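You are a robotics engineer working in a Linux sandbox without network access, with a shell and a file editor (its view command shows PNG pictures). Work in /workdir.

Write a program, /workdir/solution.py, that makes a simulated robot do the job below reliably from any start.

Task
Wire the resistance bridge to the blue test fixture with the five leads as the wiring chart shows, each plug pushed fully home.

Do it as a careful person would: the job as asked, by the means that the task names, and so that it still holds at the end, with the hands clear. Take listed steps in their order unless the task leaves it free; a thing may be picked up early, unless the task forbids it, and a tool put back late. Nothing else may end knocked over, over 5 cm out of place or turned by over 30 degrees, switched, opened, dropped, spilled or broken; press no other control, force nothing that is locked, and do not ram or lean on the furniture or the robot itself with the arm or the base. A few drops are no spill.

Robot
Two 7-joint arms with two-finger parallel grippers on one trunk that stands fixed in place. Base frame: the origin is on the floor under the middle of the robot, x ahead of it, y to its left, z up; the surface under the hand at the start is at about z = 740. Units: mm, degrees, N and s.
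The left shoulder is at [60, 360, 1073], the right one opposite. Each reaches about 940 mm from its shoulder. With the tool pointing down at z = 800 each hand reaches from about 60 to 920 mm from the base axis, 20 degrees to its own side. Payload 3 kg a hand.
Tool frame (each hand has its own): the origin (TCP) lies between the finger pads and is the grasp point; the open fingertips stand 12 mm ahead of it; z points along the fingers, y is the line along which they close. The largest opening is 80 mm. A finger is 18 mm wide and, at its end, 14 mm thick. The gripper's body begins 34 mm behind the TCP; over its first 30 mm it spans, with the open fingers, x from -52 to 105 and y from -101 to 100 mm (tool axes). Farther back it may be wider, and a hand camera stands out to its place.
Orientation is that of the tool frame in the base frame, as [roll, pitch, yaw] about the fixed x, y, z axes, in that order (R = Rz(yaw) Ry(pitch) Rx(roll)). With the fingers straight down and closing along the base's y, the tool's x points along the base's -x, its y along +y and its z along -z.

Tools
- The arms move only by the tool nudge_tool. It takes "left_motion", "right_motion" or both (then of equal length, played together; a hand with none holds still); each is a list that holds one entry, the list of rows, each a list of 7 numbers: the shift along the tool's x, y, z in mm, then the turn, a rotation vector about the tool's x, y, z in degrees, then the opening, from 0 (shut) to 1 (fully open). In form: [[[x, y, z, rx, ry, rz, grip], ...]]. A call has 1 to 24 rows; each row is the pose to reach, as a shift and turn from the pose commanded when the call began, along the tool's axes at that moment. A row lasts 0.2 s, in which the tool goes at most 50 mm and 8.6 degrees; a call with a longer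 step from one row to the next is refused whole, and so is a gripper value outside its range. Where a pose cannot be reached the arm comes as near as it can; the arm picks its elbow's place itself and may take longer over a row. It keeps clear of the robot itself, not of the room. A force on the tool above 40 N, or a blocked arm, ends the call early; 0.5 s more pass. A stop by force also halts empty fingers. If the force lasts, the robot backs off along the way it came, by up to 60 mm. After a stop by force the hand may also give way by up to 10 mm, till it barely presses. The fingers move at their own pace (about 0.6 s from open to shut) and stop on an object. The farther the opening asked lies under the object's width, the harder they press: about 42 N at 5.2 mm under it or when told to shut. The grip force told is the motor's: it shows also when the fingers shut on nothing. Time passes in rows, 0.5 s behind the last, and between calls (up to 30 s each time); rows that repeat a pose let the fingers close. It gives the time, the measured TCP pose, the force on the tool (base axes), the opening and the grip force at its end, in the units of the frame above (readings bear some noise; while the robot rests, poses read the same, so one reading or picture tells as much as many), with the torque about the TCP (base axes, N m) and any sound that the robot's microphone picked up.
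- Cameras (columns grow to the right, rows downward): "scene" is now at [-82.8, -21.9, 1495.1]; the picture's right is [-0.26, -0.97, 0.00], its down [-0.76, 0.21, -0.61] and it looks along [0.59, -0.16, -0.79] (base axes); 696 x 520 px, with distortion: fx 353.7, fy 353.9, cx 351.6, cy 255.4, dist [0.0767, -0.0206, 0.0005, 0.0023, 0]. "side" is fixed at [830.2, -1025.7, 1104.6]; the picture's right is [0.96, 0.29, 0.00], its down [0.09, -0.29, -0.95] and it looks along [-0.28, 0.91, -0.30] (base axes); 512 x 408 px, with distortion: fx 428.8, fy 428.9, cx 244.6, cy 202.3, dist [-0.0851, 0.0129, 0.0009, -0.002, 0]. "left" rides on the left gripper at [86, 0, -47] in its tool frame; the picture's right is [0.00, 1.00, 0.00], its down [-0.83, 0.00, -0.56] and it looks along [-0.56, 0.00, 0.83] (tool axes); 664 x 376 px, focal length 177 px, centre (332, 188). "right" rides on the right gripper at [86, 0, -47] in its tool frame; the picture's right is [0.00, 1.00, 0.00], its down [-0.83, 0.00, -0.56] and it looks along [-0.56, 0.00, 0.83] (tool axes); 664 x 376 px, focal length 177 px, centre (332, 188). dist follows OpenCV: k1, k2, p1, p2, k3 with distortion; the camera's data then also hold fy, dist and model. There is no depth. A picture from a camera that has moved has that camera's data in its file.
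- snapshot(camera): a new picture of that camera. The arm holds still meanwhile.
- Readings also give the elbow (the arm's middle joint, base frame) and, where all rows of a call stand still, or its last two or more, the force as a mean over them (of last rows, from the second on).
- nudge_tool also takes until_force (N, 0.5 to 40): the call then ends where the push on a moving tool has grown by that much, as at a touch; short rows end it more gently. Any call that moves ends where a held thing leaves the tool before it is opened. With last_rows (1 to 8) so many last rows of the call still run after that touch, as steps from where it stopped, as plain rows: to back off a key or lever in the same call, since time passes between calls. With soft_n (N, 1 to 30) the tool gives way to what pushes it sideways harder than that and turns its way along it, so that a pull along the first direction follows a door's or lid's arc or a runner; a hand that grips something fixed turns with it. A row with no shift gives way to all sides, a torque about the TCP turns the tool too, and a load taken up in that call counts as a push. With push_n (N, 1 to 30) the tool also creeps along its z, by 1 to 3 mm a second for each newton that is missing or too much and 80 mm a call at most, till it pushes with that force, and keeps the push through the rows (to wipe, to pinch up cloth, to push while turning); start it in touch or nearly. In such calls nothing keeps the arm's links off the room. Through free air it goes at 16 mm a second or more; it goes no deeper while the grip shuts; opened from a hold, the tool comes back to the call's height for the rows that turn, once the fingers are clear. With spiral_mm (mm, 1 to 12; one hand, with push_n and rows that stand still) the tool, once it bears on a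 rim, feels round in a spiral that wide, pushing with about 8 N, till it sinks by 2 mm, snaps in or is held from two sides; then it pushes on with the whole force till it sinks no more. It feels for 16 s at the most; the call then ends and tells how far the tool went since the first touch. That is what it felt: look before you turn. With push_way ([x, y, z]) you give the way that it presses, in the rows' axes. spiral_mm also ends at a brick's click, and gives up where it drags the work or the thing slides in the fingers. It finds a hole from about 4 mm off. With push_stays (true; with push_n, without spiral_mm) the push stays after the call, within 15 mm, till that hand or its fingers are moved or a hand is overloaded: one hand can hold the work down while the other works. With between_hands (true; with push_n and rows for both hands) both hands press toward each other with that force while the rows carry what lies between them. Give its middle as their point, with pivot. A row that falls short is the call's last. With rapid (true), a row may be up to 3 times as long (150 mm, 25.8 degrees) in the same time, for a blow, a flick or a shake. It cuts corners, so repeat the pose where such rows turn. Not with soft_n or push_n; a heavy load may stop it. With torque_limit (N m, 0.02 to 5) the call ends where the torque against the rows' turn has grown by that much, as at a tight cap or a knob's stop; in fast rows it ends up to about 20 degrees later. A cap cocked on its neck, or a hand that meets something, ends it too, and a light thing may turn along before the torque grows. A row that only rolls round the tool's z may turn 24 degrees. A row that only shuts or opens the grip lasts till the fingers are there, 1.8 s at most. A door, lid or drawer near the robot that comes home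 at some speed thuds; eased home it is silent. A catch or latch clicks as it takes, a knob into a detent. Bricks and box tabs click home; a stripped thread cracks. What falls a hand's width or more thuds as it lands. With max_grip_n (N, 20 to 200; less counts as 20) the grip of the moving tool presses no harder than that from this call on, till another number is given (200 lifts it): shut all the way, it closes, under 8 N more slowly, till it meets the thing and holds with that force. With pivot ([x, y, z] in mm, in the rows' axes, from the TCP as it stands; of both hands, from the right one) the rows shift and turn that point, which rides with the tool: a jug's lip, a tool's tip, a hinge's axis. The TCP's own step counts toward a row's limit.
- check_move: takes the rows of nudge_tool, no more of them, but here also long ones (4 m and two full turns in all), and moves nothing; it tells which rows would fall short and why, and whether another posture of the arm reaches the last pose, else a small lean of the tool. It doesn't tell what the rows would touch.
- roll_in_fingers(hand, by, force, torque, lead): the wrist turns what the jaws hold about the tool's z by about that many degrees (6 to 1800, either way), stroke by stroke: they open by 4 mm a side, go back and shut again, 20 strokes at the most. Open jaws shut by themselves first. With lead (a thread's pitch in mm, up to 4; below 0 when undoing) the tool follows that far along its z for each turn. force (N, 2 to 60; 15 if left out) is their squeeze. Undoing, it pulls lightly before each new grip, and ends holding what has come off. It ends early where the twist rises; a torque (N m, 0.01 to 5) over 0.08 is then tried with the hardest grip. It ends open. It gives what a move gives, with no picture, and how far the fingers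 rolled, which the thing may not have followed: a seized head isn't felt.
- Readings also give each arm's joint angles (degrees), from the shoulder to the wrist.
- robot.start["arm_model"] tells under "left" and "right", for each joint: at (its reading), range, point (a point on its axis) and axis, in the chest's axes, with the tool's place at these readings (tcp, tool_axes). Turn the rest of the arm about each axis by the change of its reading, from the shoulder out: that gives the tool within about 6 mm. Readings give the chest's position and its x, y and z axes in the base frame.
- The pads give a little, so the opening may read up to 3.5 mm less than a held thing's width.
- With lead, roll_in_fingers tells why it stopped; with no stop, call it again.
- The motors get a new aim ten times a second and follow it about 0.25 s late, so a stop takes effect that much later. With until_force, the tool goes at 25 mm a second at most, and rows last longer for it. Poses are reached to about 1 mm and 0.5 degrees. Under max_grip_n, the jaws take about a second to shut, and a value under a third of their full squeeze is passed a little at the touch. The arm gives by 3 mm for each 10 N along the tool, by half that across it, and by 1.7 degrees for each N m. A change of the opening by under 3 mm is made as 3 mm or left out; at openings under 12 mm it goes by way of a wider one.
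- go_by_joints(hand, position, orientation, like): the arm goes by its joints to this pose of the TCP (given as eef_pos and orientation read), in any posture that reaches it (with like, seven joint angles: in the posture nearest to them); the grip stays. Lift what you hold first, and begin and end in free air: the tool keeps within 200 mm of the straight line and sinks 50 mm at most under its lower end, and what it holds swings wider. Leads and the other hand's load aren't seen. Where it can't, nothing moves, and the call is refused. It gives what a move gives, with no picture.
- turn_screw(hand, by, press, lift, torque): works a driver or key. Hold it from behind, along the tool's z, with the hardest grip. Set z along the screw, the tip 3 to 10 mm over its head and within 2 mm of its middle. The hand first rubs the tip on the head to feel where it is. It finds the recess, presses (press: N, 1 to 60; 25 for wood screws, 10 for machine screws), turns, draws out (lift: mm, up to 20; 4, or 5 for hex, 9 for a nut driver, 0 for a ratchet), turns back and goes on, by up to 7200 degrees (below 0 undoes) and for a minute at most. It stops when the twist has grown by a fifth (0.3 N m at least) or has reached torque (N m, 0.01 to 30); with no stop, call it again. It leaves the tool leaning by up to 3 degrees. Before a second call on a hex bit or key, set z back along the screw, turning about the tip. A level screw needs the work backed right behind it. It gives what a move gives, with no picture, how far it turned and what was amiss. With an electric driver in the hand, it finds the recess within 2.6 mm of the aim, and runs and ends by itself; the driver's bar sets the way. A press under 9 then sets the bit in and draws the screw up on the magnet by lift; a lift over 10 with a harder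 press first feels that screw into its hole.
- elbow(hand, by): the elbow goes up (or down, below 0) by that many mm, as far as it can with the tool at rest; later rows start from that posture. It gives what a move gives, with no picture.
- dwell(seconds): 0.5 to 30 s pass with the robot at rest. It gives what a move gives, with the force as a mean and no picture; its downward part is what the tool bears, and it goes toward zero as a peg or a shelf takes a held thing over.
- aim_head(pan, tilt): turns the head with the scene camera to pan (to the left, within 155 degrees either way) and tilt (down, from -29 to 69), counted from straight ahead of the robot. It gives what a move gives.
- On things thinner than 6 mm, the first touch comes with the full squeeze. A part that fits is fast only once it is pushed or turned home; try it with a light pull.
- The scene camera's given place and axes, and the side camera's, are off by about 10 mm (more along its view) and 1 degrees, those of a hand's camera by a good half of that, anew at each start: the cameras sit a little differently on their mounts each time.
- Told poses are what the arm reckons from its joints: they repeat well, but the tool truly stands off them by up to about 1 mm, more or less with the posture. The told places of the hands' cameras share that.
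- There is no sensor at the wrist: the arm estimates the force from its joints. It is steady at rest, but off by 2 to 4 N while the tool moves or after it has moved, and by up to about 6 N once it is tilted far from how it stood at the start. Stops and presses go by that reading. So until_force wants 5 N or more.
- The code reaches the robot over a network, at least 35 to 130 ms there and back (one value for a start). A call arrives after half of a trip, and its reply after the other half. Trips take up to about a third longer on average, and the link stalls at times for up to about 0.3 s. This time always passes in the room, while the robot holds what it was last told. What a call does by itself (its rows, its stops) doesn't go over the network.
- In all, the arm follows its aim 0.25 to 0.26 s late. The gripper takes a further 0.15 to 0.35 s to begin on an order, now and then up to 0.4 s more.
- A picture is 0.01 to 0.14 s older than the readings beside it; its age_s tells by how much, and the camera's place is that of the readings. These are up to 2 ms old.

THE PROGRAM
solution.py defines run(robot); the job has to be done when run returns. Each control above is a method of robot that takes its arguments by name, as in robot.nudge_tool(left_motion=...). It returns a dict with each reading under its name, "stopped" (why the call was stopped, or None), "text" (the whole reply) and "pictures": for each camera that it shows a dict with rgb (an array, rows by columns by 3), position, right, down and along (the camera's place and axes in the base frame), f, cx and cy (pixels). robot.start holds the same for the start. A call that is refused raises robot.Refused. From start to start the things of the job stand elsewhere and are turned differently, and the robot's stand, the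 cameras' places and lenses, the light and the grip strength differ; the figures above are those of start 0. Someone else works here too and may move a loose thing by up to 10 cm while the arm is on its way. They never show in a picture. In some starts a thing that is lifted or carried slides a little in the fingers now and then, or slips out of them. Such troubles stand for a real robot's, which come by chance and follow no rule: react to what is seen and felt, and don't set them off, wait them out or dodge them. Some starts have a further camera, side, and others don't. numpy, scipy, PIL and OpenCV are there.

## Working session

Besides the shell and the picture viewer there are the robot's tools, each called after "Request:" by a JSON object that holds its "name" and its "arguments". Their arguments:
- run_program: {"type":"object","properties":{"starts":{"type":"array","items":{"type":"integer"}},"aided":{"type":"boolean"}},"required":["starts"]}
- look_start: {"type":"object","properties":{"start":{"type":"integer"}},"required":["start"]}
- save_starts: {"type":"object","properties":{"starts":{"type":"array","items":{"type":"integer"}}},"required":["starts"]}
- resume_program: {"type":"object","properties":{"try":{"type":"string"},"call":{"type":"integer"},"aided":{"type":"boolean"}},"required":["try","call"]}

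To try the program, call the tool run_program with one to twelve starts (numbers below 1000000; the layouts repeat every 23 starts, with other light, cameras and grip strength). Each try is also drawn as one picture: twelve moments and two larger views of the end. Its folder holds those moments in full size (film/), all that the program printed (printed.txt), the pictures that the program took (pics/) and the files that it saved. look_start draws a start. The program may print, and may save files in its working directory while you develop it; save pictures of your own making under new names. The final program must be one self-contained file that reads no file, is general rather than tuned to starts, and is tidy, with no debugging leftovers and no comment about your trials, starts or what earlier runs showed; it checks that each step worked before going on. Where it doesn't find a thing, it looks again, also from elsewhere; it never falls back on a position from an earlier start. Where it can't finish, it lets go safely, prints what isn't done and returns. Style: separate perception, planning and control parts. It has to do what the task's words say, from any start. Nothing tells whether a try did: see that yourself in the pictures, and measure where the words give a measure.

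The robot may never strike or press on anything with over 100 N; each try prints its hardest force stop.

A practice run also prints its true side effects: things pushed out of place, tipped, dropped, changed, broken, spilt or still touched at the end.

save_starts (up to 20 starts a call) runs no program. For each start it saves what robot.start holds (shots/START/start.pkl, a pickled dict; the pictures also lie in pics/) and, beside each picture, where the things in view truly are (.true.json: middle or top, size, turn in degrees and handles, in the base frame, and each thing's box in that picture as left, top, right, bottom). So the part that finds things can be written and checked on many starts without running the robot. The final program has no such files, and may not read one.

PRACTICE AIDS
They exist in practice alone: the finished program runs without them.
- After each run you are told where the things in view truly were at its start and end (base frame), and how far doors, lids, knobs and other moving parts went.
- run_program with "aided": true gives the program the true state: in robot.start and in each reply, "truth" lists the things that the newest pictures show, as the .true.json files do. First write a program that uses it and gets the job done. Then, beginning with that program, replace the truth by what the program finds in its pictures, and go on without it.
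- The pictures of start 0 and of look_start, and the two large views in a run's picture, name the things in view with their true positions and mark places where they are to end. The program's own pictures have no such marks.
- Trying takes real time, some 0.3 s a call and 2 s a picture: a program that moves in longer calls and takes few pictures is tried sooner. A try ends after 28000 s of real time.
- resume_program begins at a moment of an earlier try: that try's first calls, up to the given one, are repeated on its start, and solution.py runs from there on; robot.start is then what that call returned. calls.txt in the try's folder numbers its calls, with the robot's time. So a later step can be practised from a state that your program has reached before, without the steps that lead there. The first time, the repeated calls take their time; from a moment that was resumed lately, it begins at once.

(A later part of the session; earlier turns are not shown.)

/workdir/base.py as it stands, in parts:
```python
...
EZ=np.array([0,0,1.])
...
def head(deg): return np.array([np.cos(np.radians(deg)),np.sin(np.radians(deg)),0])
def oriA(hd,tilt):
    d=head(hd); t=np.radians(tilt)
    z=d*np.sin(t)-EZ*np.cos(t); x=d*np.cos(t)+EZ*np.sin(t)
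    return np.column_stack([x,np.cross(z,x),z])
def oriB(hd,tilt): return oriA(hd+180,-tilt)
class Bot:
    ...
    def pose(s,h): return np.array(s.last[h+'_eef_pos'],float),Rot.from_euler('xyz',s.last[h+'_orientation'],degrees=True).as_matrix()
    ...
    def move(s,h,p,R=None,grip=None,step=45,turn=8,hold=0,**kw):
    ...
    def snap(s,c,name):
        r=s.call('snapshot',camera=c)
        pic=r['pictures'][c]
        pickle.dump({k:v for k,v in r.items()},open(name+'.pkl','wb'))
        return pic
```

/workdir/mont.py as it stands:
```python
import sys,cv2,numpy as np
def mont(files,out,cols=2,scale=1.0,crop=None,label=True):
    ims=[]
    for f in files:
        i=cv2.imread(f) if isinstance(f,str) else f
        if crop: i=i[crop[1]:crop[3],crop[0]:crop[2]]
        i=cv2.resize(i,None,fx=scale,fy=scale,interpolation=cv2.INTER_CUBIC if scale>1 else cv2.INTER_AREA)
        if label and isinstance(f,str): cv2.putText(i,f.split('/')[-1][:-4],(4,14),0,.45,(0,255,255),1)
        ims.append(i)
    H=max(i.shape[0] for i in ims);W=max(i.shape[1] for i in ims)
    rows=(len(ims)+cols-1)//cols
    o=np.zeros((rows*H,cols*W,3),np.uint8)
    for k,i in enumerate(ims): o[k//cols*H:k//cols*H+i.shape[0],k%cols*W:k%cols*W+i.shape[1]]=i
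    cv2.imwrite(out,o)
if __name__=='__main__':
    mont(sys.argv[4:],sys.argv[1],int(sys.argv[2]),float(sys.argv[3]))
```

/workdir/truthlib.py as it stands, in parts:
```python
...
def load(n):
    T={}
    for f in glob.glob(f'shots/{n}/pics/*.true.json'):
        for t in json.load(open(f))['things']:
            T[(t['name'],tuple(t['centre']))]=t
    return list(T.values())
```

View /workdir/v/a.png

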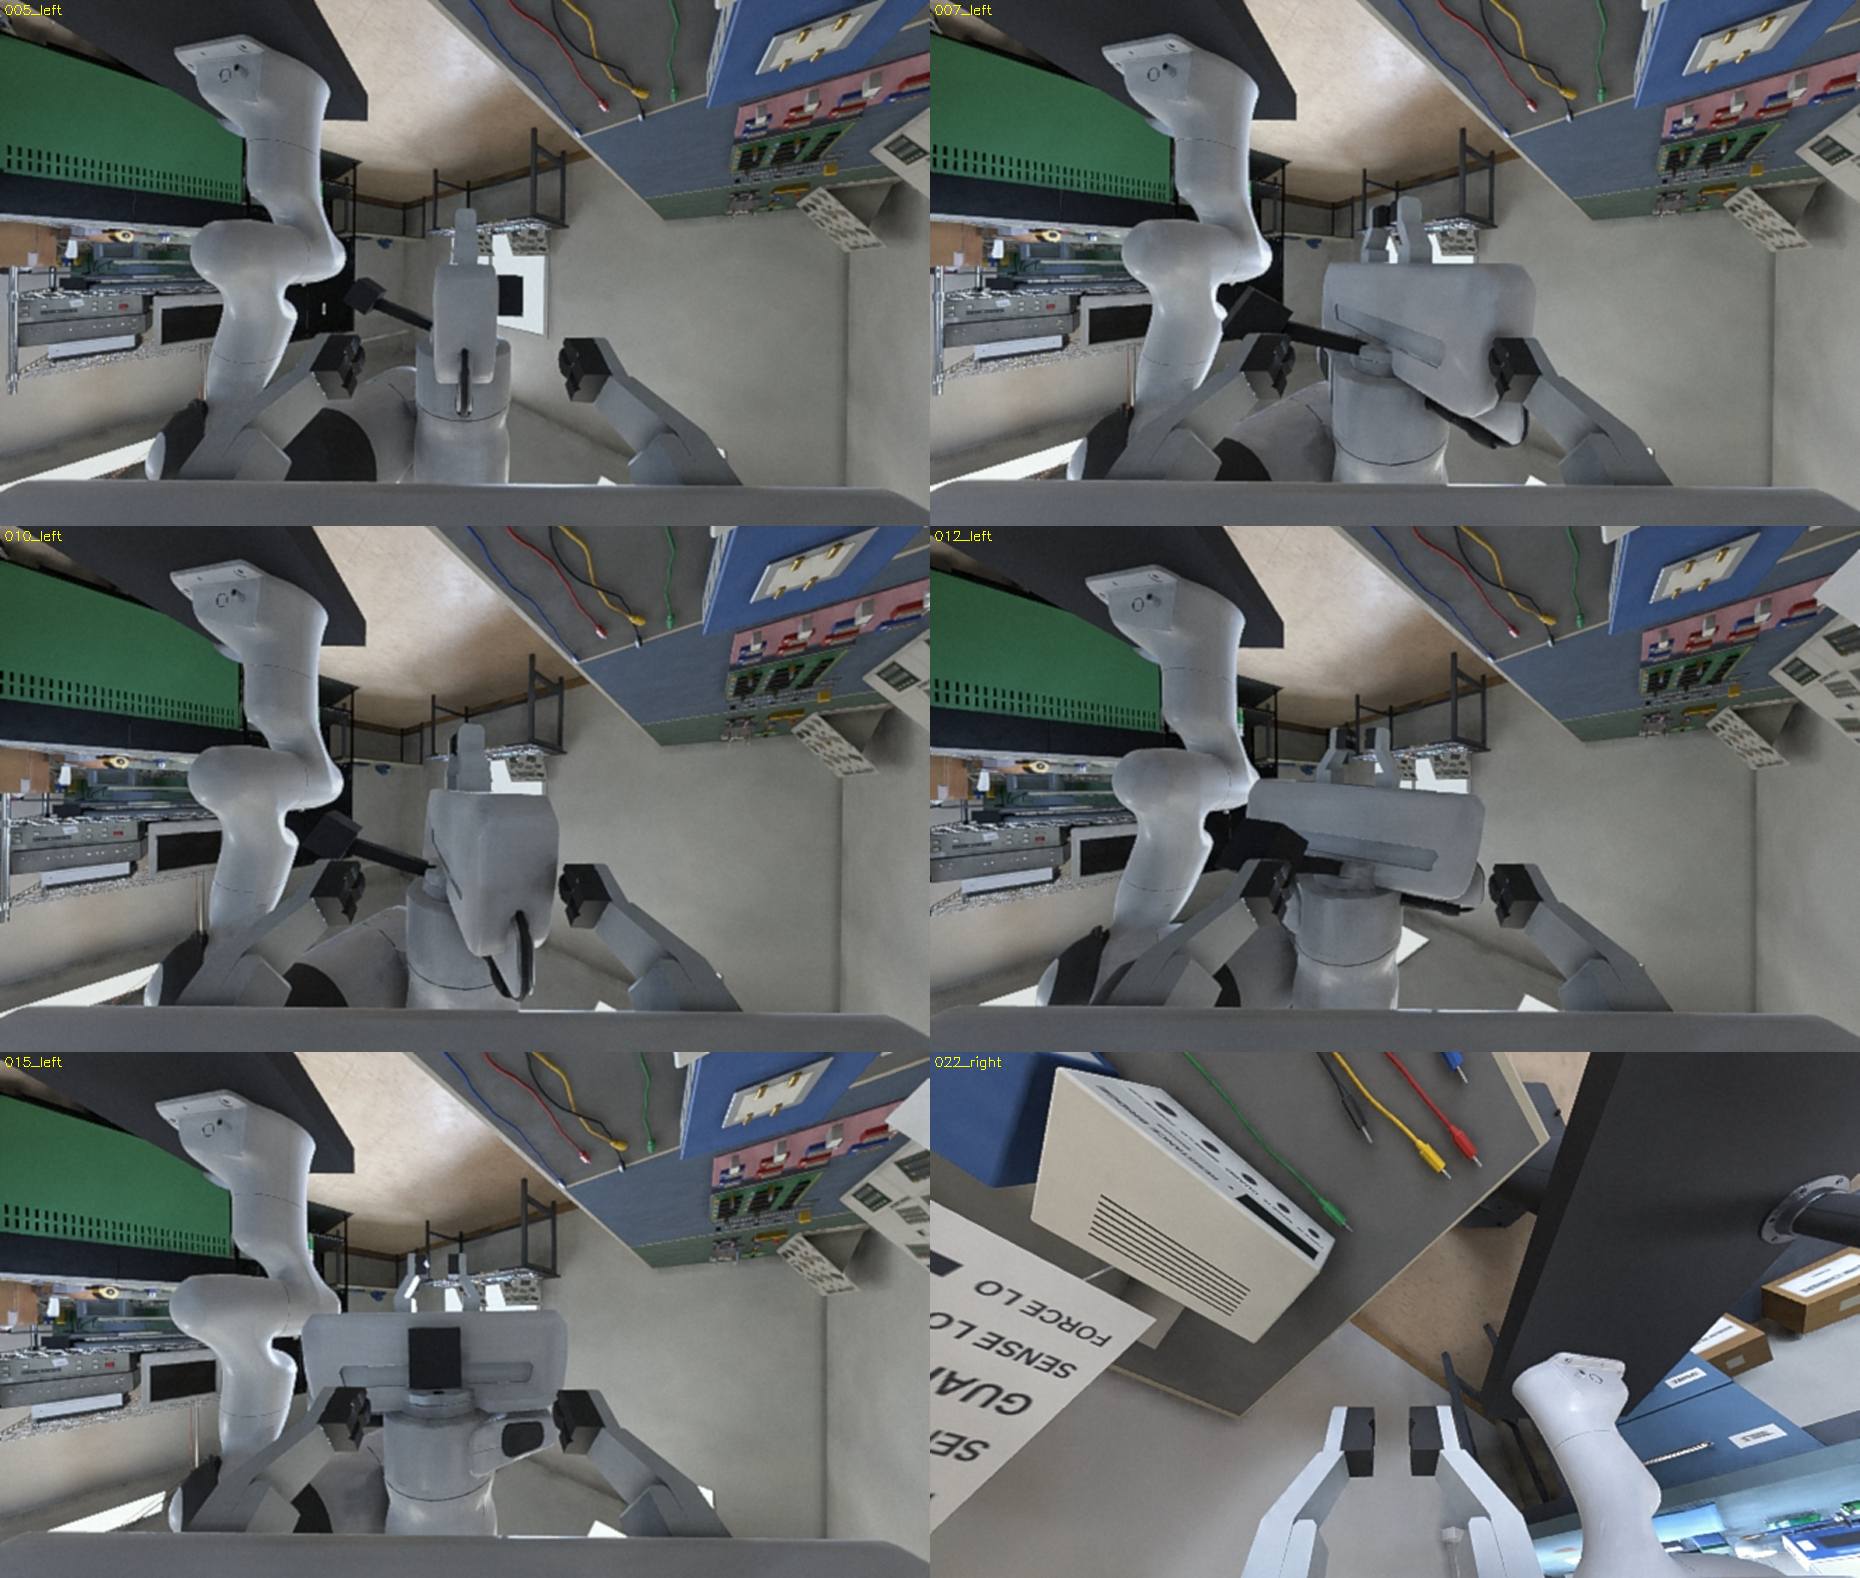

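```bash
cd /workdir; cat > t2.py <<'E'
import pickle,cv2,numpy as np
from scipy.spatial.transform import Rotation as Rot
D='runs/004_start0/'
def view(k,plane,val,a0,a1,b0,b1,s=5):
    pic=pickle.load(open(D+f'a{k}.pkl','rb'))['pictures']['left']; l=pickle.load(open(D+f'l{k}.pkl','rb'))
    R=Rot.from_euler('xyz',l['right_orientation'],degrees=True).as_matrix();p=np.array(l['right_eef_pos'])
    A,B=np.meshgrid(np.arange(a0,a1,1/s),np.arange(b0,b1,1/s))
    T=np.stack([A,np.full_like(A,val),B],-1) if plane=='y' else np.stack([np.full_like(A,val),A,B],-1)
    X=T@R.T+p-pic['position']
    z=X@pic['along']
    im=cv2.remap(pic['rgb'][...,::-1],(X@pic['right']/z*177.2+331.5).astype('f4'),(X@pic['down']/z*177.2+187.5).astype('f4'),cv2.INTER_CUBIC)
    im=(255*(im/255.)**.6).astype('u1')
    for a in range(-200,200,20):
        x=int((a-a0)*s); cv2.line(im,(x,0),(x,9999),(0,255,0),1); cv2.putText(im,str(a),(x,12),0,.4,(0,0,255))
        y=int((a-b0)*s); cv2.line(im,(0,y),(9999,y),(0,255,0),1); cv2.putText(im,str(a),(0,y),0,.4,(0,0,255))
    return im
from mont import mont
mont([view(0,'y',15,-80,130,-130,30,4),view(4,'x',-50,-110,110,-130,30,4),view(3,'x',95,-110,110,-130,30,4),view(1,'x',95,-110,110,-130,30,4)],'v/a.png',2)
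E
python3 t2.py
```

```text
(no output)
```

View /workdir/v/a.png

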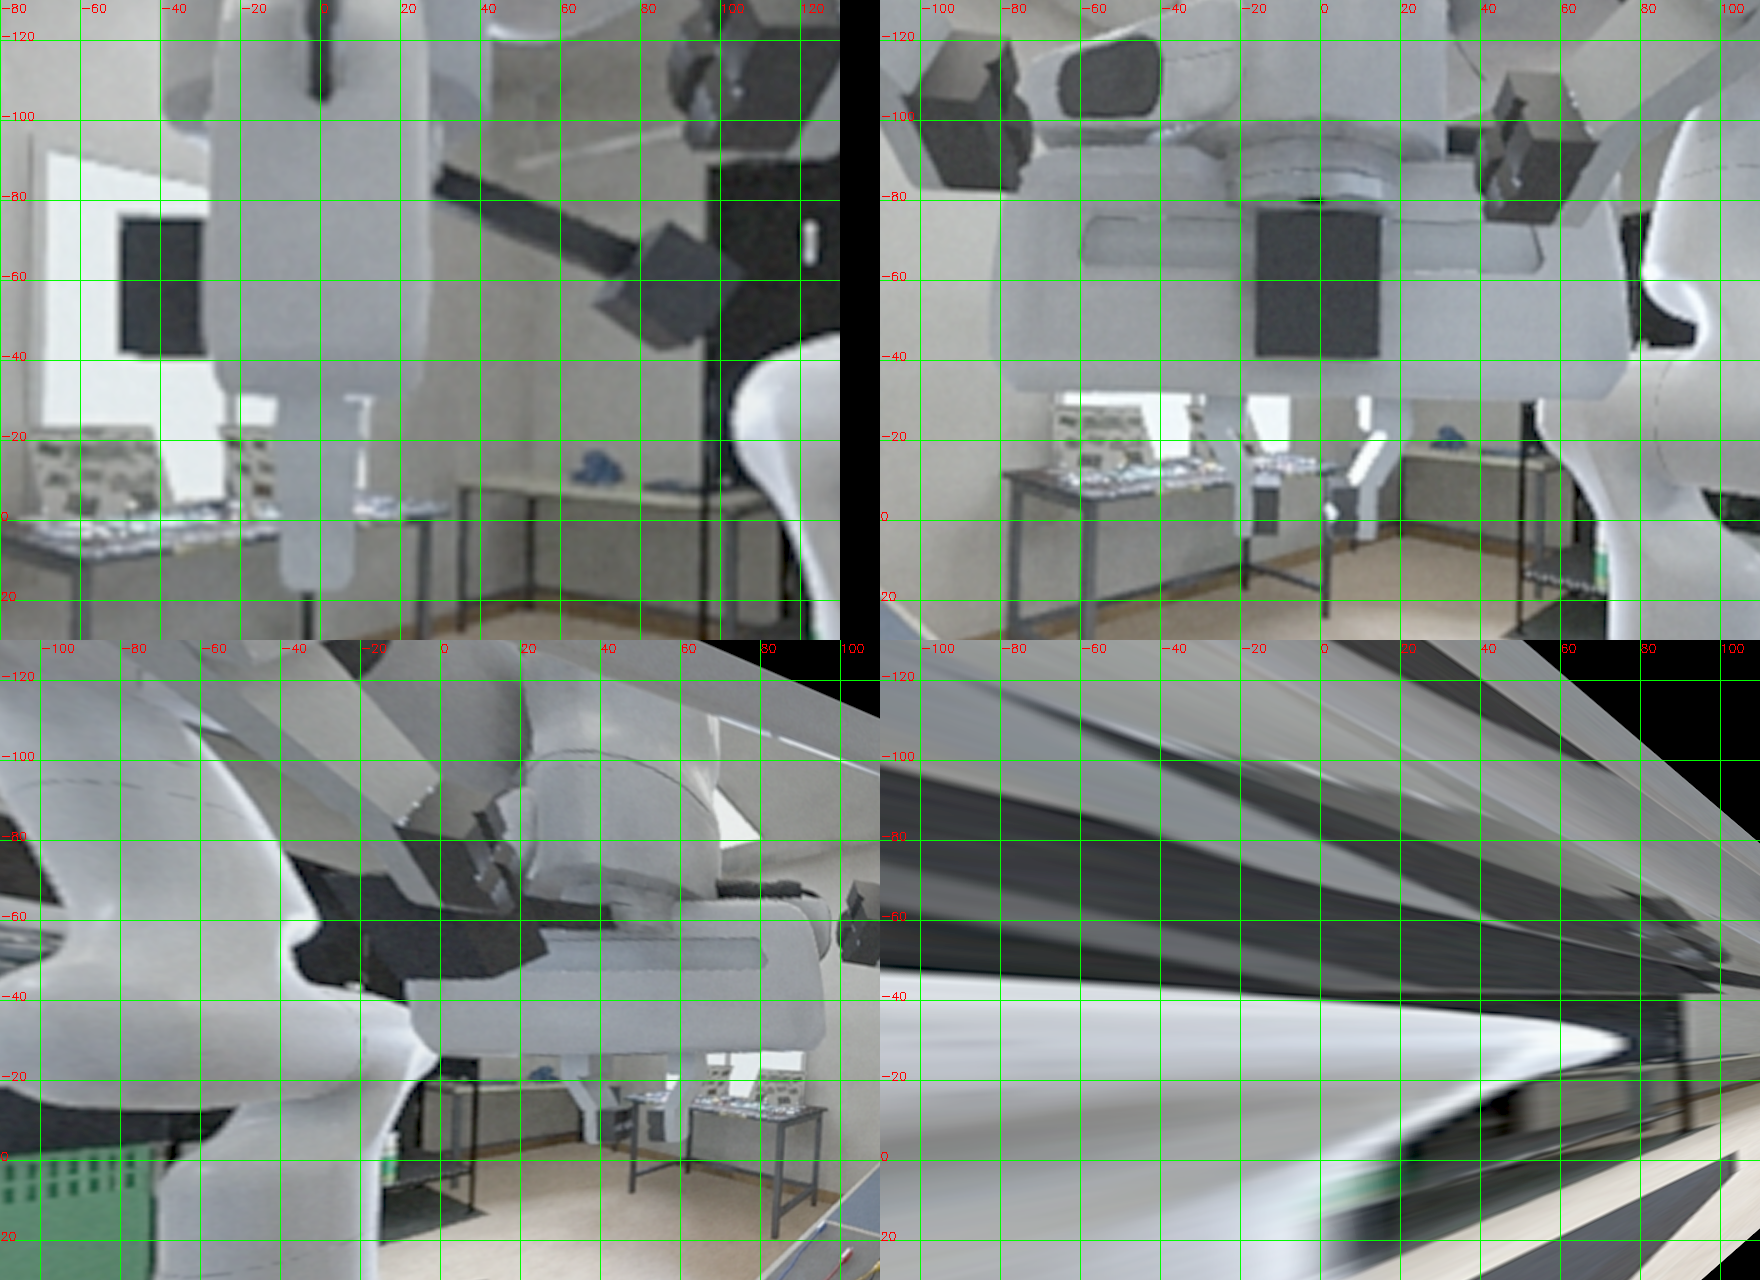

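```bash
cd /workdir; cat > kin.py <<'E'
import numpy as np,pickle
from scipy.spatial.transform import Rotation as Rot
from base import *
class Kin:
    def __init__(s,start,h):
        m=start['arm_model'][h]; c=np.array(start['chest position'])
        s.at=np.array(m['at']);s.rng=np.array(m['range']);s.pt=np.array(m['point'])+c;s.ax=np.array(m['axis']);s.ax/=np.linalg.norm(s.ax,axis=1)[:,None]
        s.tcp=np.array(m['tcp'])+c;s.R=np.array(m['tool_axes']).T
    def fk(s,q):
        R=np.eye(3);t=np.zeros(3);P=[];A=[]
        Rs=Rot.from_rotvec(s.ax*np.radians(q-s.at)[:,None]).as_matrix()
        for k in range(7):
            P.append(R@s.pt[k]+t);A.append(R@s.ax[k])
            t=t+R@(s.pt[k]-Rs[k]@s.pt[k]);R=R@Rs[k]
        return R@s.tcp+t,R@s.R,np.array(P),np.array(A)
    def ik(s,p,R,q0,margin=3,it=80):
        q=np.array(q0,float);mid=s.rng.mean(1);half=(s.rng[:,1]-s.rng[:,0])/2
        for i in range(it):
            x,Rx,P,A=s.fk(q)
            e=np.r_[(p-x)/300,Rot.from_matrix(R@Rx.T).as_rotvec()]
            J=np.vstack([np.cross(A,x-P).T/300,A.T])
            Ji=J.T@np.linalg.inv(J@J.T+1e-3*np.eye(6))
            g=-((q-mid)/half)**7*.3*(i<it-15)
            dq=np.degrees(Ji@e+(np.eye(7)-Ji@J)@g)
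            q=np.clip(q+dq*min(1,15/np.abs(dq).max()),s.rng[:,0]+margin,s.rng[:,1]-margin)
        return q,np.linalg.norm(e[:3])*300,np.degrees(np.linalg.norm(e[3:])),P
if __name__=='__main__':
    from truthlib import load
    U=head(-45);V=head(45)
    np.set_printoptions(precision=0,suppress=True,linewidth=150)
    for n in (0,6,14,22):
        st=pickle.load(open(f'shots/{n}/start.pkl','rb'))
        b=[t for t in load(n) if t['name']=='resistance bridge'][0]['centre']
        o=np.array([*b[:2],740.])-75*V
        for h,q0,cases in (('right',[20,20,0,120,0,40,-190],[(-84,-20,50,0),(84,-20,50,0),(170,-20,50,12),(336,-20,50,12),(336,-20,50,-12),(470,-100,15,-90),(350,-240,15,-90)]),
                           ('right',[20,20,0,120,0,40,110],[(-84,-20,50,0),(84,-20,50,0),(-160,-100,15,90),(-40,-240,15,90),(-160,-240,15,90)]),
                           ('left',[40,20,0,100,0,70,-60],[(-84,-20,50,0),(84,-20,50,0),(170,-20,50,0),(-160,-100,15,90),(-40,-240,15,90),(-160,-240,15,90)])):
            K=Kin(st,h)
            for u,v,z,hd in cases:
                q,ep,er,P=K.ik(o+u*U+v*V+z*EZ,oriA(45+hd,38),q0)
                print(n,h,(u,v,z,hd),q,'err %.0f %.0f'%(ep,er),'elbow',P[3])
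E
python3 kin.py
```

```text
0 right (-84, -20, 50, 0) [  48.   37.  -11.  139.  -16.  -30. -168.] err 22 5 elbow [ 244. -182. 1276.]
0 right (84, -20, 50, 0) [  10.   40.    3.  128.  -41.  -28. -171.] err 0 0 elbow [ 323. -310. 1260.]
0 right (170, -20, 50, 12) [ -48.   70.   55.  114.  -83.   13. -181.] err 0 0 elbow [ 319. -549. 1136.]
0 right (336, -20, 50, 12) [ -57.   96.   74.   92.  -78.   40. -206.] err 0 5 elbow [ 295. -580. 1019.]
0 right (336, -20, 50, -12) [ -44.   69.   48.   96.  -78.   11. -168.] err 0 0 elbow [ 330. -534. 1132.]
0 right (470, -100, 15, -90) [  25.   66.  -35.   89.   -2.    8. -119.] err 0 0 elbow [ 367. -271. 1141.]
0 right (350, -240, 15, -90) [  39.   54.  -42.  131.    2.  -17. -120.] err 0 0 elbow [ 321. -220. 1210.]
0 right (-84, -20, 50, 0) [ -4.  53.  52. 137.  35. -30. 116.] err 49 13 elbow [ 346. -317. 1224.]
0 right (84, -20, 50, 0) [-27.  58.  58. 127.  45. -29.  88.] err 0 0 elbow [ 351. -431. 1202.]
0 right (-160, -100, 15, 90) [  8.  35.  31. 133.  44.  30.  40.] err 0 0 elbow [ 291. -282. 1290.]
0 right (-40, -240, 15, 90) [ -3.  24.  21. 149.  45.  37.  20.] err 0 0 elbow [ 259. -340. 1331.]
0 right (-160, -240, 15, 90) [  7.  23.  31. 154.  66.  28.  17.] err 0 0 elbow [ 243. -294. 1335.]
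0 left (-84, -20, 50, 0) [ 57.  33.  -9. 120. -51.  44. -43.] err 0 0 elbow [ 201.  165. 1293.]
0 left (84, -20, 50, 0) [ 54.  56.  -7.  78. -39.  57. -60.] err 0 0 elbow [ 249.  117. 1182.]
0 left (170, -20, 50, 0) [ 55.  93. -35.  14.  -2.  79. -80.] err 10 0 elbow [ 262.  107. 1029.]
0 left (-160, -100, 15, 90) [ 51.  40.  -3. 109.   4.  69.   0.] err 0 0 elbow [ 230.  154. 1261.]
0 left (-40, -240, 15, 90) [59. 63.  0. 65.  8. 89. 11.] err 0 0 elbow [ 226.   88. 1143.]
0 left (-160, -240, 15, 90) [ 59.  43.   2. 103.   9.  70.  11.] err 0 0 elbow [ 198.  120. 1247.]
6 right (-84, -20, 50, 0) [  68.   50.  -19.  107.  -22.  -14. -141.] err 0 0 elbow [ 194.  -99. 1216.]
6 right (84, -20, 50, 0) [  40.   49.   -7.  106.  -40.  -16. -146.] err 0 0 elbow [ 292. -182. 1219.]
6 right (170, -20, 50, 12) [ -11.   65.   41.   96.  -79.    6. -158.] err 0 0 elbow [ 377. -364. 1152.]
6 right (336, -20, 50, 12) [ -28.   83.   60.   84.  -68.   23. -194.] err 0 0 elbow [ 374. -449. 1072.]
6 right (336, -20, 50, -12) [  -5.   61.   24.   86.  -64.    2. -149.] err 0 0 elbow [ 375. -354. 1158.]
6 right (470, -100, 15, -90) [ 40.  67. -35.  81. -11.  24. -98.] err 0 0 elbow [ 335. -194. 1133.]
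6 right (350, -240, 15, -90) [ 66.  56. -47. 126.  -5.   3. -93.] err 0 0 elbow [ 233. -117. 1206.]
6 right (-84, -20, 50, 0) [ 49.  54.  19.  91.  81. -22. 102.] err 0 0 elbow [ 237. -114. 1194.]
6 right (84, -20, 50, 0) [ 18.  57.  38.  96.  71. -23.  87.] err 0 0 elbow [ 330. -220. 1191.]
6 right (-160, -100, 15, 90) [ 36.  49.  21. 102.  42.  34.  60.] err 0 0 elbow [ 275. -164. 1222.]
6 right (-40, -240, 15, 90) [ 11.  36.  32. 132.  45.  28.  42.] err 0 0 elbow [ 290. -269. 1286.]
6 right (-160, -240, 15, 90) [ 23.  39.  37. 130.  54.  19.  45.] err 0 0 elbow [ 273. -216. 1275.]
6 left (-84, -20, 50, 0) [ 46.  21. -20. 143. -82.  29. -30.] err 0 0 elbow [ 211.  247. 1340.]
6 left (84, -20, 50, 0) [ 48.  37. -17. 115. -54.  34. -53.] err 0 0 elbow [ 247.  187. 1277.]
6 left (170, -20, 50, 0) [ 46.  47. -14.  96. -45.  41. -62.] err 0 0 elbow [ 272.  167. 1229.]
6 left (-160, -100, 15, 90) [ 41.  27. -10. 138.  -6.  53. -10.] err 0 0 elbow [ 232.  231. 1318.]
6 left (-40, -240, 15, 90) [ 51.  37.  -3. 116.   4.  65.  -0.] err 0 0 elbow [ 225.  165. 1277.]
6 left (-160, -240, 15, 90) [ 50.  25.  -2. 141.   4.  52.   0.] err 0 0 elbow [ 195.  201. 1324.]
14 right (-84, -20, 50, 0) [  37.   41.   -8.  128.  -27.  -29. -164.] err 0 0 elbow [ 280. -206. 1259.]
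14 right (84, -20, 50, 0) [  -1.   48.   11.  110.  -65.  -17. -153.] err 0 0 elbow [ 349. -350. 1224.]
14 right (170, -20, 50, 12) [ -46.   80.   60.  101.  -74.   22. -194.] err 0 0 elbow [ 334. -537. 1089.]
14 right (336, -20, 50, 12) [ -45.   96.   80.   72.  -72.   45. -206.] err 39 13 elbow [ 339. -524. 1025.]
14 right (336, -20, 50, -12) [ -38.   80.   54.   79.  -67.   19. -184.] err 0 0 elbow [ 352. -506. 1082.]
14 right (470, -100, 15, -90) [  13.   74.  -27.   63.  -12.   22. -114.] err 0 0 elbow [ 384. -326. 1088.]
14 right (350, -240, 15, -90) [  34.   57.  -39.  117.    3.   -8. -122.] err 0 0 elbow [ 339. -238. 1191.]
14 right (-84, -20, 50, 0) [ -4.  54.  50. 124.  42. -30. 108.] err 14 4 elbow [ 352. -319. 1213.]
14 right (84, -20, 50, 0) [-18.  56.  51. 109.  68. -18.  67.] err 0 0 elbow [ 357. -387. 1205.]
14 right (-160, -100, 15, 90) [  9.  39.  26. 122.  35.  37.  45.] err 0 0 elbow [ 309. -285. 1270.]
14 right (-40, -240, 15, 90) [ -6.  29.  20. 137.  35.  42.  27.] err 0 0 elbow [ 284. -354. 1311.]
14 right (-160, -240, 15, 90) [  2.  27.  29. 146.  50.  32.  26.] err 0 0 elbow [ 267. -313. 1321.]
14 left (-84, -20, 50, 0) [ 54.  39. -12. 110. -49.  43. -50.] err 0 0 elbow [ 227.  159. 1268.]
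14 left (84, -20, 50, 0) [ 49.  67.  -7.  58. -36.  62. -69.] err 0 0 elbow [ 278.  122. 1121.]
14 left (170, -20, 50, 0) [ 53.  90. -33.  20.  -2.  74. -83.] err 55 2 elbow [ 272.  113. 1044.]
14 left (-160, -100, 15, 90) [49. 47. -6. 97.  3. 75. -4.] err 0 0 elbow [ 256.  150. 1229.]
14 left (-40, -240, 15, 90) [ 54.  82.   1.  30.   5. 106.   9.] err 0 0 elbow [ 251.   98. 1037.]
14 left (-160, -240, 15, 90) [56. 48. -0. 93.  7. 76.  7.] err 0 0 elbow [ 221.  118. 1222.]
22 right (-84, -20, 50, 0) [  43.   49.   -9.  107.  -37.  -17. -146.] err 0 0 elbow [ 281. -170. 1220.]
22 right (84, -20, 50, 0) [  -3.   59.   27.   93.  -73.   -0. -146.] err 0 0 elbow [ 370. -338. 1173.]
22 right (170, -20, 50, 12) [ -28.   81.   58.   86.  -69.   22. -191.] err 0 0 elbow [ 375. -446. 1079.]
22 right (336, -20, 50, 12) [ -26.   96.   80.   55.  -69.   44. -206.] err 49 12 elbow [ 377. -425. 1026.]
22 right (336, -20, 50, -12) [ -20.   82.   49.   63.  -59.   21. -183.] err 0 0 elbow [ 382. -414. 1064.]
22 right (470, -100, 15, -90) [  14.   90.  -29.   29.   -6.   42. -112.] err 2 0 elbow [ 374. -332.  987.]
22 right (350, -240, 15, -90) [  44.   60.  -42.  109.   -0.    3. -110.] err 0 0 elbow [ 319. -189. 1175.]
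22 right (-84, -20, 50, 0) [ 20.  57.  38.  96.  70. -24.  90.] err 0 0 elbow [ 326. -211. 1191.]
22 right (84, -20, 50, 0) [35. 50. -3. 92. 88.  9. 84.] err 0 0 elbow [ 304. -192. 1211.]
22 right (-160, -100, 15, 90) [ 21.  48.  21. 103.  34.  42.  55.] err 0 0 elbow [ 317. -227. 1225.]
22 right (-40, -240, 15, 90) [  2.  37.  24. 125.  33.  41.  39.] err 0 0 elbow [ 308. -320. 1282.]
22 right (-160, -240, 15, 90) [  9.  36.  31. 131.  42.  30.  41.] err 0 0 elbow [ 294. -280. 1287.]
22 left (-84, -20, 50, 0) [ 48.  35. -18. 119. -57.  33. -51.] err 0 0 elbow [ 242.  192. 1286.]
22 left (84, -20, 50, 0) [ 44.  57. -11.  77. -40.  49. -69.] err 0 0 elbow [ 293.  156. 1177.]
22 left (170, -20, 50, 0) [ 44.  93. -36.  14.  -2.  72. -88.] err 10 0 elbow [ 307.  152. 1025.]
22 left (-160, -100, 15, 90) [ 43.  42. -10. 107.  -1.  69. -11.] err 0 0 elbow [ 269.  185. 1254.]
22 left (-40, -240, 15, 90) [50. 59. -4. 74.  5. 86. -0.] err 0 0 elbow [ 266.  125. 1168.]
22 left (-160, -240, 15, 90) [ 51.  40.  -4. 109.   4.  69.  -0.] err 0 0 elbow [ 232.  156. 1261.]
```

```bash
cd /workdir; cat > aid.py <<'E'
U=head(-45);V=head(45)
def truth(r):
    T=r['truth']; return T['things'] if isinstance(T,dict) else T
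class Aid:
    def __init__(s,b):
        s.b=b; br=[t for t in truth(b.r.start) if t['name']=='resistance bridge'][0]
        s.o=np.array([*br['centre'][:2],740.])-75*V
    def W(s,u,v,z): return s.o+u*U+v*V+z*EZ
    def uv(s,p): d=np.asarray(p,float)-s.o; return np.round([d@U,d@V,d[2]],1)
    def plugs(s,col,cam='scene'):
        T=truth(s.b.r.snapshot(camera=cam))
        P=[t for t in T if t['name']==col+' banana plug']
        L=[t for t in T if t['name']==col+' test lead']
        out=[]
        for t in P:
            c=np.array(t['centre']); hd=t['yaw']+90
            if L:
                e=min(np.array(L[0]['corners']),key=lambda e:np.linalg.norm(e-c))
                if head(hd)@(c-e)<0: hd+=180
            out.append((c,(hd+180)%360-180,t['tilt']))
        out.sort(key=lambda a:a[0]@U)
        print('   truth',col,[(s.uv(c).tolist(),h,t) for c,h,t in out])
        return out
E
cat > e3.py <<'E'
def run(robot):
    b=Bot(robot); a=Aid(b); H='right'
    b.move('left',[350,330,1100])
    b.move(H,a.W(130,-150,250),oriB(45,0))
    c,hd,_=a.plugs('blue',H)[1]
    th=20; R=oriB(hd,th); d=head(hd)
    g=c-6*d; g[2]=740+14.5
    b.move(H,g+60*EZ,R,grip=.35); b.snap(H,'p0')
    b.move(H,g,R,step=20); b.snap(H,'p1')
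    r=b.move(H,g,R,grip=0,hold=5); print(r['text']); a.plugs('blue',H)
    b.move(H,g+60*EZ,R,step=20); a.plugs('blue',H); print(a.uv(b.pose(H)[0]))
    S=a.W(252.9,2.6,42); hd=45-6.8; d=head(hd); R=oriB(hd,th)
    tip=6+28.5
    b.move(H,S-d*(tip+40)+EZ*40,R,step=20,turn=5); a.plugs('blue',H); print(a.uv(b.pose(H)[0])); b.snap('side','s0')
    b.move(H,S-d*(tip+6)+EZ*8,R,step=20); a.plugs('blue',H); print(a.uv(b.pose(H)[0])); b.snap('side','s1')
    r=b.move(H,S-d*(tip-24)+EZ*8,R,step=2,until_force=25); print(r['text']); a.plugs('blue',H); print(a.uv(b.pose(H)[0])); b.snap('side','s2')
    p,R=b.pose(H)
    b.move(H,p,R,grip=.3,hold=4); b.move(H,p+60*EZ,R,step=20); a.plugs('blue',H)
    b.move(H,a.W(130,-100,200),oriB(45,-25)); a.plugs('blue',H); b.snap('side','s3')
E
cat base.py aid.py e3.py > solution.py
```

```text
(no output)
```

Request:
{"name": "run_program", "arguments": {"starts": [0], "aided": true}}

```text
start 0: the program ran to its end; ended at 31 s after 26 calls; force stops 0; side effects: none; picture: runs/005_start0/film.png
truly, at the start (base frame, mm): blue test lead middle [515.0, -334.0, 742.0]; blue banana plug middle [340.0, -147.0, 746.0], turned 43.0 degrees; blue banana plug middle [690.0, -522.0, 746.0], turned 43.0 degrees; red test lead middle [503.0, -242.0, 742.0]; red banana plug middle [311.0, -71.0, 746.0], turned 48.0 degrees; red banana plug middle [694.0, -412.0, 746.0], turned 48.0 degrees; black test lead middle [607.0, -281.0, 744.0]; black banana plug middle [436.0, -99.0, 746.0], turned 32.0 degrees; black banana plug middle [799.0, -446.0, 746.0], turned 41.0 degrees; yellow test lead middle [542.0, -223.0, 743.0]; yellow banana plug middle [347.0, -57.0, 746.0], turned 50.0 degrees; yellow banana plug middle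 [746.0, -373.0, 747.0], turned 67.0 degrees; green test lead middle [642.0, -186.0, 742.0]; green banana plug middle [471.0, 5.0, 746.0], turned 42.0 degrees; green banana plug middle [813.0, -377.0, 746.0], turned 42.0 degrees; resistance bridge middle [608.0, 11.0, 792.0], turned -45.0 degrees
truly, at the end (base frame, mm): blue test lead middle [502.0, -249.0, 750.0]; blue banana plug middle [313.0, -112.0, 747.0], turned 29.0 degrees; blue banana plug middle [728.0, -225.0, 780.0], turned 128.0 degrees; red test lead middle [503.0, -242.0, 742.0]; red banana plug middle [311.0, -71.0, 746.0], turned 48.0 degrees; red banana plug middle [694.0, -412.0, 746.0], turned 48.0 degrees; black test lead middle [607.0, -281.0, 744.0]; black banana plug middle [436.0, -99.0, 746.0], turned 32.0 degrees; black banana plug middle [799.0, -446.0, 746.0], turned 41.0 degrees; yellow test lead middle [542.0, -223.0, 743.0]; yellow banana plug middle [347.0, -57.0, 746.0], turned 50.0 degrees; yellow banana plug middle [746.0, -373.0, 747.0], turned 67.0 degrees; green test lead middle [642.0, -186.0, 742.0]; green banana plug middle [471.0, 5.0, 746.0], turned 42.0 degrees; green banana plug middle [813.0, -377.0, 746.0], turned 42.0 degrees; resistance bridge middle [608.0, 11.0, 792.0], turned -45.0 degrees
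.8, 28.5, 121.9, -17.7, 10.3, -22.8] F [0.3, 0.1, -1.5] w 11.6
   truth blue [([-122.3, -221.3, 7.0], 122.0, 90), ([245.4, -65.7, 76.0], 38.0, 90)]
[243.8 -71.4  83.5]
# snapshot {'camera': 'side'} wall 1.0 t None stopped None pics ['side']
# nudge_tool {} wall 2.7 t 19.4 stopped None pics []
    right err [-0.3  0.2  0.1] ang 0.5 q [-15.5, 42.6, 23.2, 113.6, -19.1, 11.0, -20.1] F [-0.3, 0.8, -0.7] w 11.6
   truth blue [([-121.6, -220.6, 7.0], 120.0, 90), ([249.6, -31.8, 42.0], 38.0, 90)]
[247.8 -37.7  50.1]
# snapshot {'camera': 'side'} wall 0.7 t None stopped None pics ['side']
# nudge_tool {'until_force': 25} wall 8.6 t 23.5 stopped None pics []
    right err [-4.4 -3.3 -1.9] ang 0.4 q [-13.9, 45.5, 23.4, 108.4, -18.6, 13.4, -20.1] F [-15.7, -8.7, 0.9] w 11.6
time_s: 23.5
left_eef_pos: [350.6, 329.1, 1099.8]
left_orientation: [180.0, 0.1, 179.9]
left_ft_force: [-2.1, 0.6, -1.1]
left_moment: [-0.06, -0.24, 0.03]
left_width: 80.0
left_gripper_force: 0.0
left_joint angles: [15.0, -50.0, -7.6, 156.6, -6.0, 73.2, 11.8]
left_elbow: [-120.0, 420.1, 1338.8]
right_eef_pos: [723.0, -228.8, 788.1]
right_orientation: [179.6, 19.8, -141.8]
right_ft_force: [-15.7, -8.7, 0.9]
right_moment: [0.02, 0.1, 0.04]
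right_width: 11.6
right_gripper_force: 42.1
right_joint angles: [-13.9, 45.5, 23.4, 108.4, -18.6, 13.4, -20.1]
right_elbow: [338.0, -395.1, 1241.0]
right joints allow a turn about the tool's z of: [190.0, -220.0]
chest position: [-0.4, -0.1, 1073.0]
chest axes: [[1.0, 0.0, 0.0004], [0.0, 1.0, 0.0001], [-0.0004, -0.0001, 1.0]]
head pan, tilt: [-15.1, 52.3]
heard: snap
   truth blue [([-121.6, -220.6, 7.0], 119.0, 90), ([251.7, -7.0, 40.0], 38.0, 90)]
[250.9 -13.2  48.1]
# snapshot {'camera': 'side'} wall 0.6 t None stopped None pics ['side']
# nudge_tool {} wall 2.8 t 26.7 stopped None pics []
    right err [0.  0.1 0. ] ang 0.1 q [-13.9, 45.4, 23.4, 108.5, -18.6, 13.3, -20.1] F [-0.6, -1.2, -0.5] w 23.5
# nudge_tool {} wall 1.1 t 28.2 stopped None pics []
    right err [4.3 2.9 1.1] ang 0.5 q [-16.5, 38.5, 27.1, 110.2, -16.3, 18.4, -20.8] F [-0.1, 0.4, -1.5] w 23.5
   truth blue [([-121.6, -220.6, 7.0], 119.0, 90), ([251.7, -7.0, 40.0], 38.0, 90)]
# nudge_tool {} wall 1.2 t 30.2 stopped None pics []
    right err [-0.6 -0.2  0.2] ang 0.5 q [-3.8, 22.0, 26.2, 108.9, -19.3, 75.5, -13.3] F [0.5, 0.3, -2.0] w 23.5
   truth blue [([-121.6, -220.6, 7.0], 119.0, 90), ([251.7, -7.0, 40.0], 38.0, 90)]
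# snapshot {'camera': 'side'} wall 0.6 t None stopped None pics ['side']
```

```bash
cd /workdir; P=runs/005_start0/pics; grep -A3 "^# nudge" runs/005_start0/printed.txt | cut -c1-170 | head -40; ls $P/*.png | tr '\n' ' '; python3 mont.py v/a.png 3 1 $(ls $P/*_right.png | tail -n +3) $(ls $P/*_side.png | tail -n 2)
```

```text
# nudge_tool {} wall 1.9 t 3.4 stopped None pics []
    left err [ 0.8 -0.8 -0.5] ang 0.0 q [15.0, -50.0, -7.6, 156.6, -6.0, 73.2, 11.8] F [-1.8, 0.7, -0.7] w 80.0
# nudge_tool {} wall 1.1 t 5.2 stopped None pics []
    right err [0.7 0.7 0.3] ang 0.2 q [10.6, -2.6, 3.4, 134.5, 0.4, 48.2, -31.4] F [0.5, -0.8, 0.6] w 80.0
   truth blue [([-77.8, -226.2, 6.0], 133.0, 90), ([434.9, -243.9, 6.0], -47.0, 90)]
# nudge_tool {} wall 1.9 t 8.4 stopped None pics []
    right err [ 0.4 -0.8  1.7] ang 0.4 q [7.4, 36.7, -20.6, 117.1, -1.2, 11.9, 40.6] F [-0.2, 0.2, -0.4] w 28.1
# snapshot {'camera': 'right'} wall 0.7 t None stopped None pics ['right']
# nudge_tool {} wall 0.8 t 10.0 stopped None pics []
    right err [-0.8 -1.   0.2] ang 0.2 q [5.4, 44.9, -18.3, 113.8, 0.1, 7.5, 40.7] F [1.0, -0.4, 1.1] w 28.1
# snapshot {'camera': 'right'} wall 0.5 t None stopped None pics ['right']
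# nudge_tool {} wall 1.7 t 12.0 stopped None pics []
    right err [0.4 0.9 0.5] ang 0.3 q [6.2, 45.2, -18.9, 113.7, 0.0, 7.3, 41.2] F [0.6, 0.2, 2.6] w 11.6
time_s: 12.0
left_eef_pos: [350.9, 329.3, 1099.6]
--
# nudge_tool {} wall 2.1 t 13.4 stopped None pics []
    right err [-1.  -0.6 -1.9] ang 0.5 q [8.5, 37.3, -21.6, 117.0, -0.8, 12.2, 40.9] F [0.2, -0.4, -1.1] w 11.6
   truth blue [([-70.0, -225.5, 7.0], 133.0, 90), ([434.9, -245.3, 64.0], -47.0, 90)]
[ 428.6 -244.8   72.6]
# nudge_tool {} wall 8.8 t 17.8 stopped None pics []
    right err [-0.2  0.2  1.5] ang 0.5 q [-23.1, 35.8, 28.5, 121.9, -17.7, 10.3, -22.8] F [0.3, 0.1, -1.5] w 11.6
   truth blue [([-122.3, -221.3, 7.0], 122.0, 90), ([245.4, -65.7, 76.0], 38.0, 90)]
[243.8 -71.4  83.5]
--
# nudge_tool {} wall 2.7 t 19.4 stopped None pics []
    right err [-0.3  0.2  0.1] ang 0.5 q [-15.5, 42.6, 23.2, 113.6, -19.1, 11.0, -20.1] F [-0.3, 0.8, -0.7] w 11.6
   truth blue [([-121.6, -220.6, 7.0], 120.0, 90), ([249.6, -31.8, 42.0], 38.0, 90)]
[247.8 -37.7  50.1]
--
# nudge_tool {'until_force': 25} wall 8.6 t 23.5 stopped None pics []
    right err [-4.4 -3.3 -1.9] ang 0.4 q [-13.9, 45.5, 23.4, 108.4, -18.6, 13.4, -20.1] F [-15.7, -8.7, 0.9] w 11.6
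time_s: 23.5
left_eef_pos: [350.6, 329.1, 1099.8]
--
# nudge_tool {} wall 2.8 t 26.7 stopped None pics []
    right err [0.  0.1 0. ] ang 0.1 q [-13.9, 45.4, 23.4, 108.5, -18.6, 13.3, -20.1] F [-0.6, -1.2, -0.5] w 23.5
# nudge_tool {} wall 1.1 t 28.2 stopped None pics []
    right err [4.3 2.9 1.1] ang 0.5 q [-16.5, 38.5, 27.1, 110.2, -16.3, 18.4, -20.8] F [-0.1, 0.4, -1.5] w 23.5
   truth blue [([-121.6, -220.6, 7.0], 119.0, 90), ([251.7, -7.0, 40.0], 38.0, 90)]
runs/005_start0/pics/000_left.png runs/005_start0/pics/000_right.png runs/005_start0/pics/000_scene.png runs/005_start0/pics/000_side.png runs/005_start0/pics/004_right.png runs/005_start0/pics/006_right.png runs/005_start0/pics/008_right.png runs/005_start0/pics/011_right.png runs/005_start0/pics/013_right.png runs/005_start0/pics/016_right.png runs/005_start0/pics/017_side.png runs/005_start0/pics/019_right.png runs/005_start0/pics/020_side.png runs/005_start0/pics/023_right.png runs/005_start0/pics/024_side.png runs/005_start0/pics/027_right.png runs/005_start0/pics/030_right.png runs/005_start0/pics/031_side.png 
```

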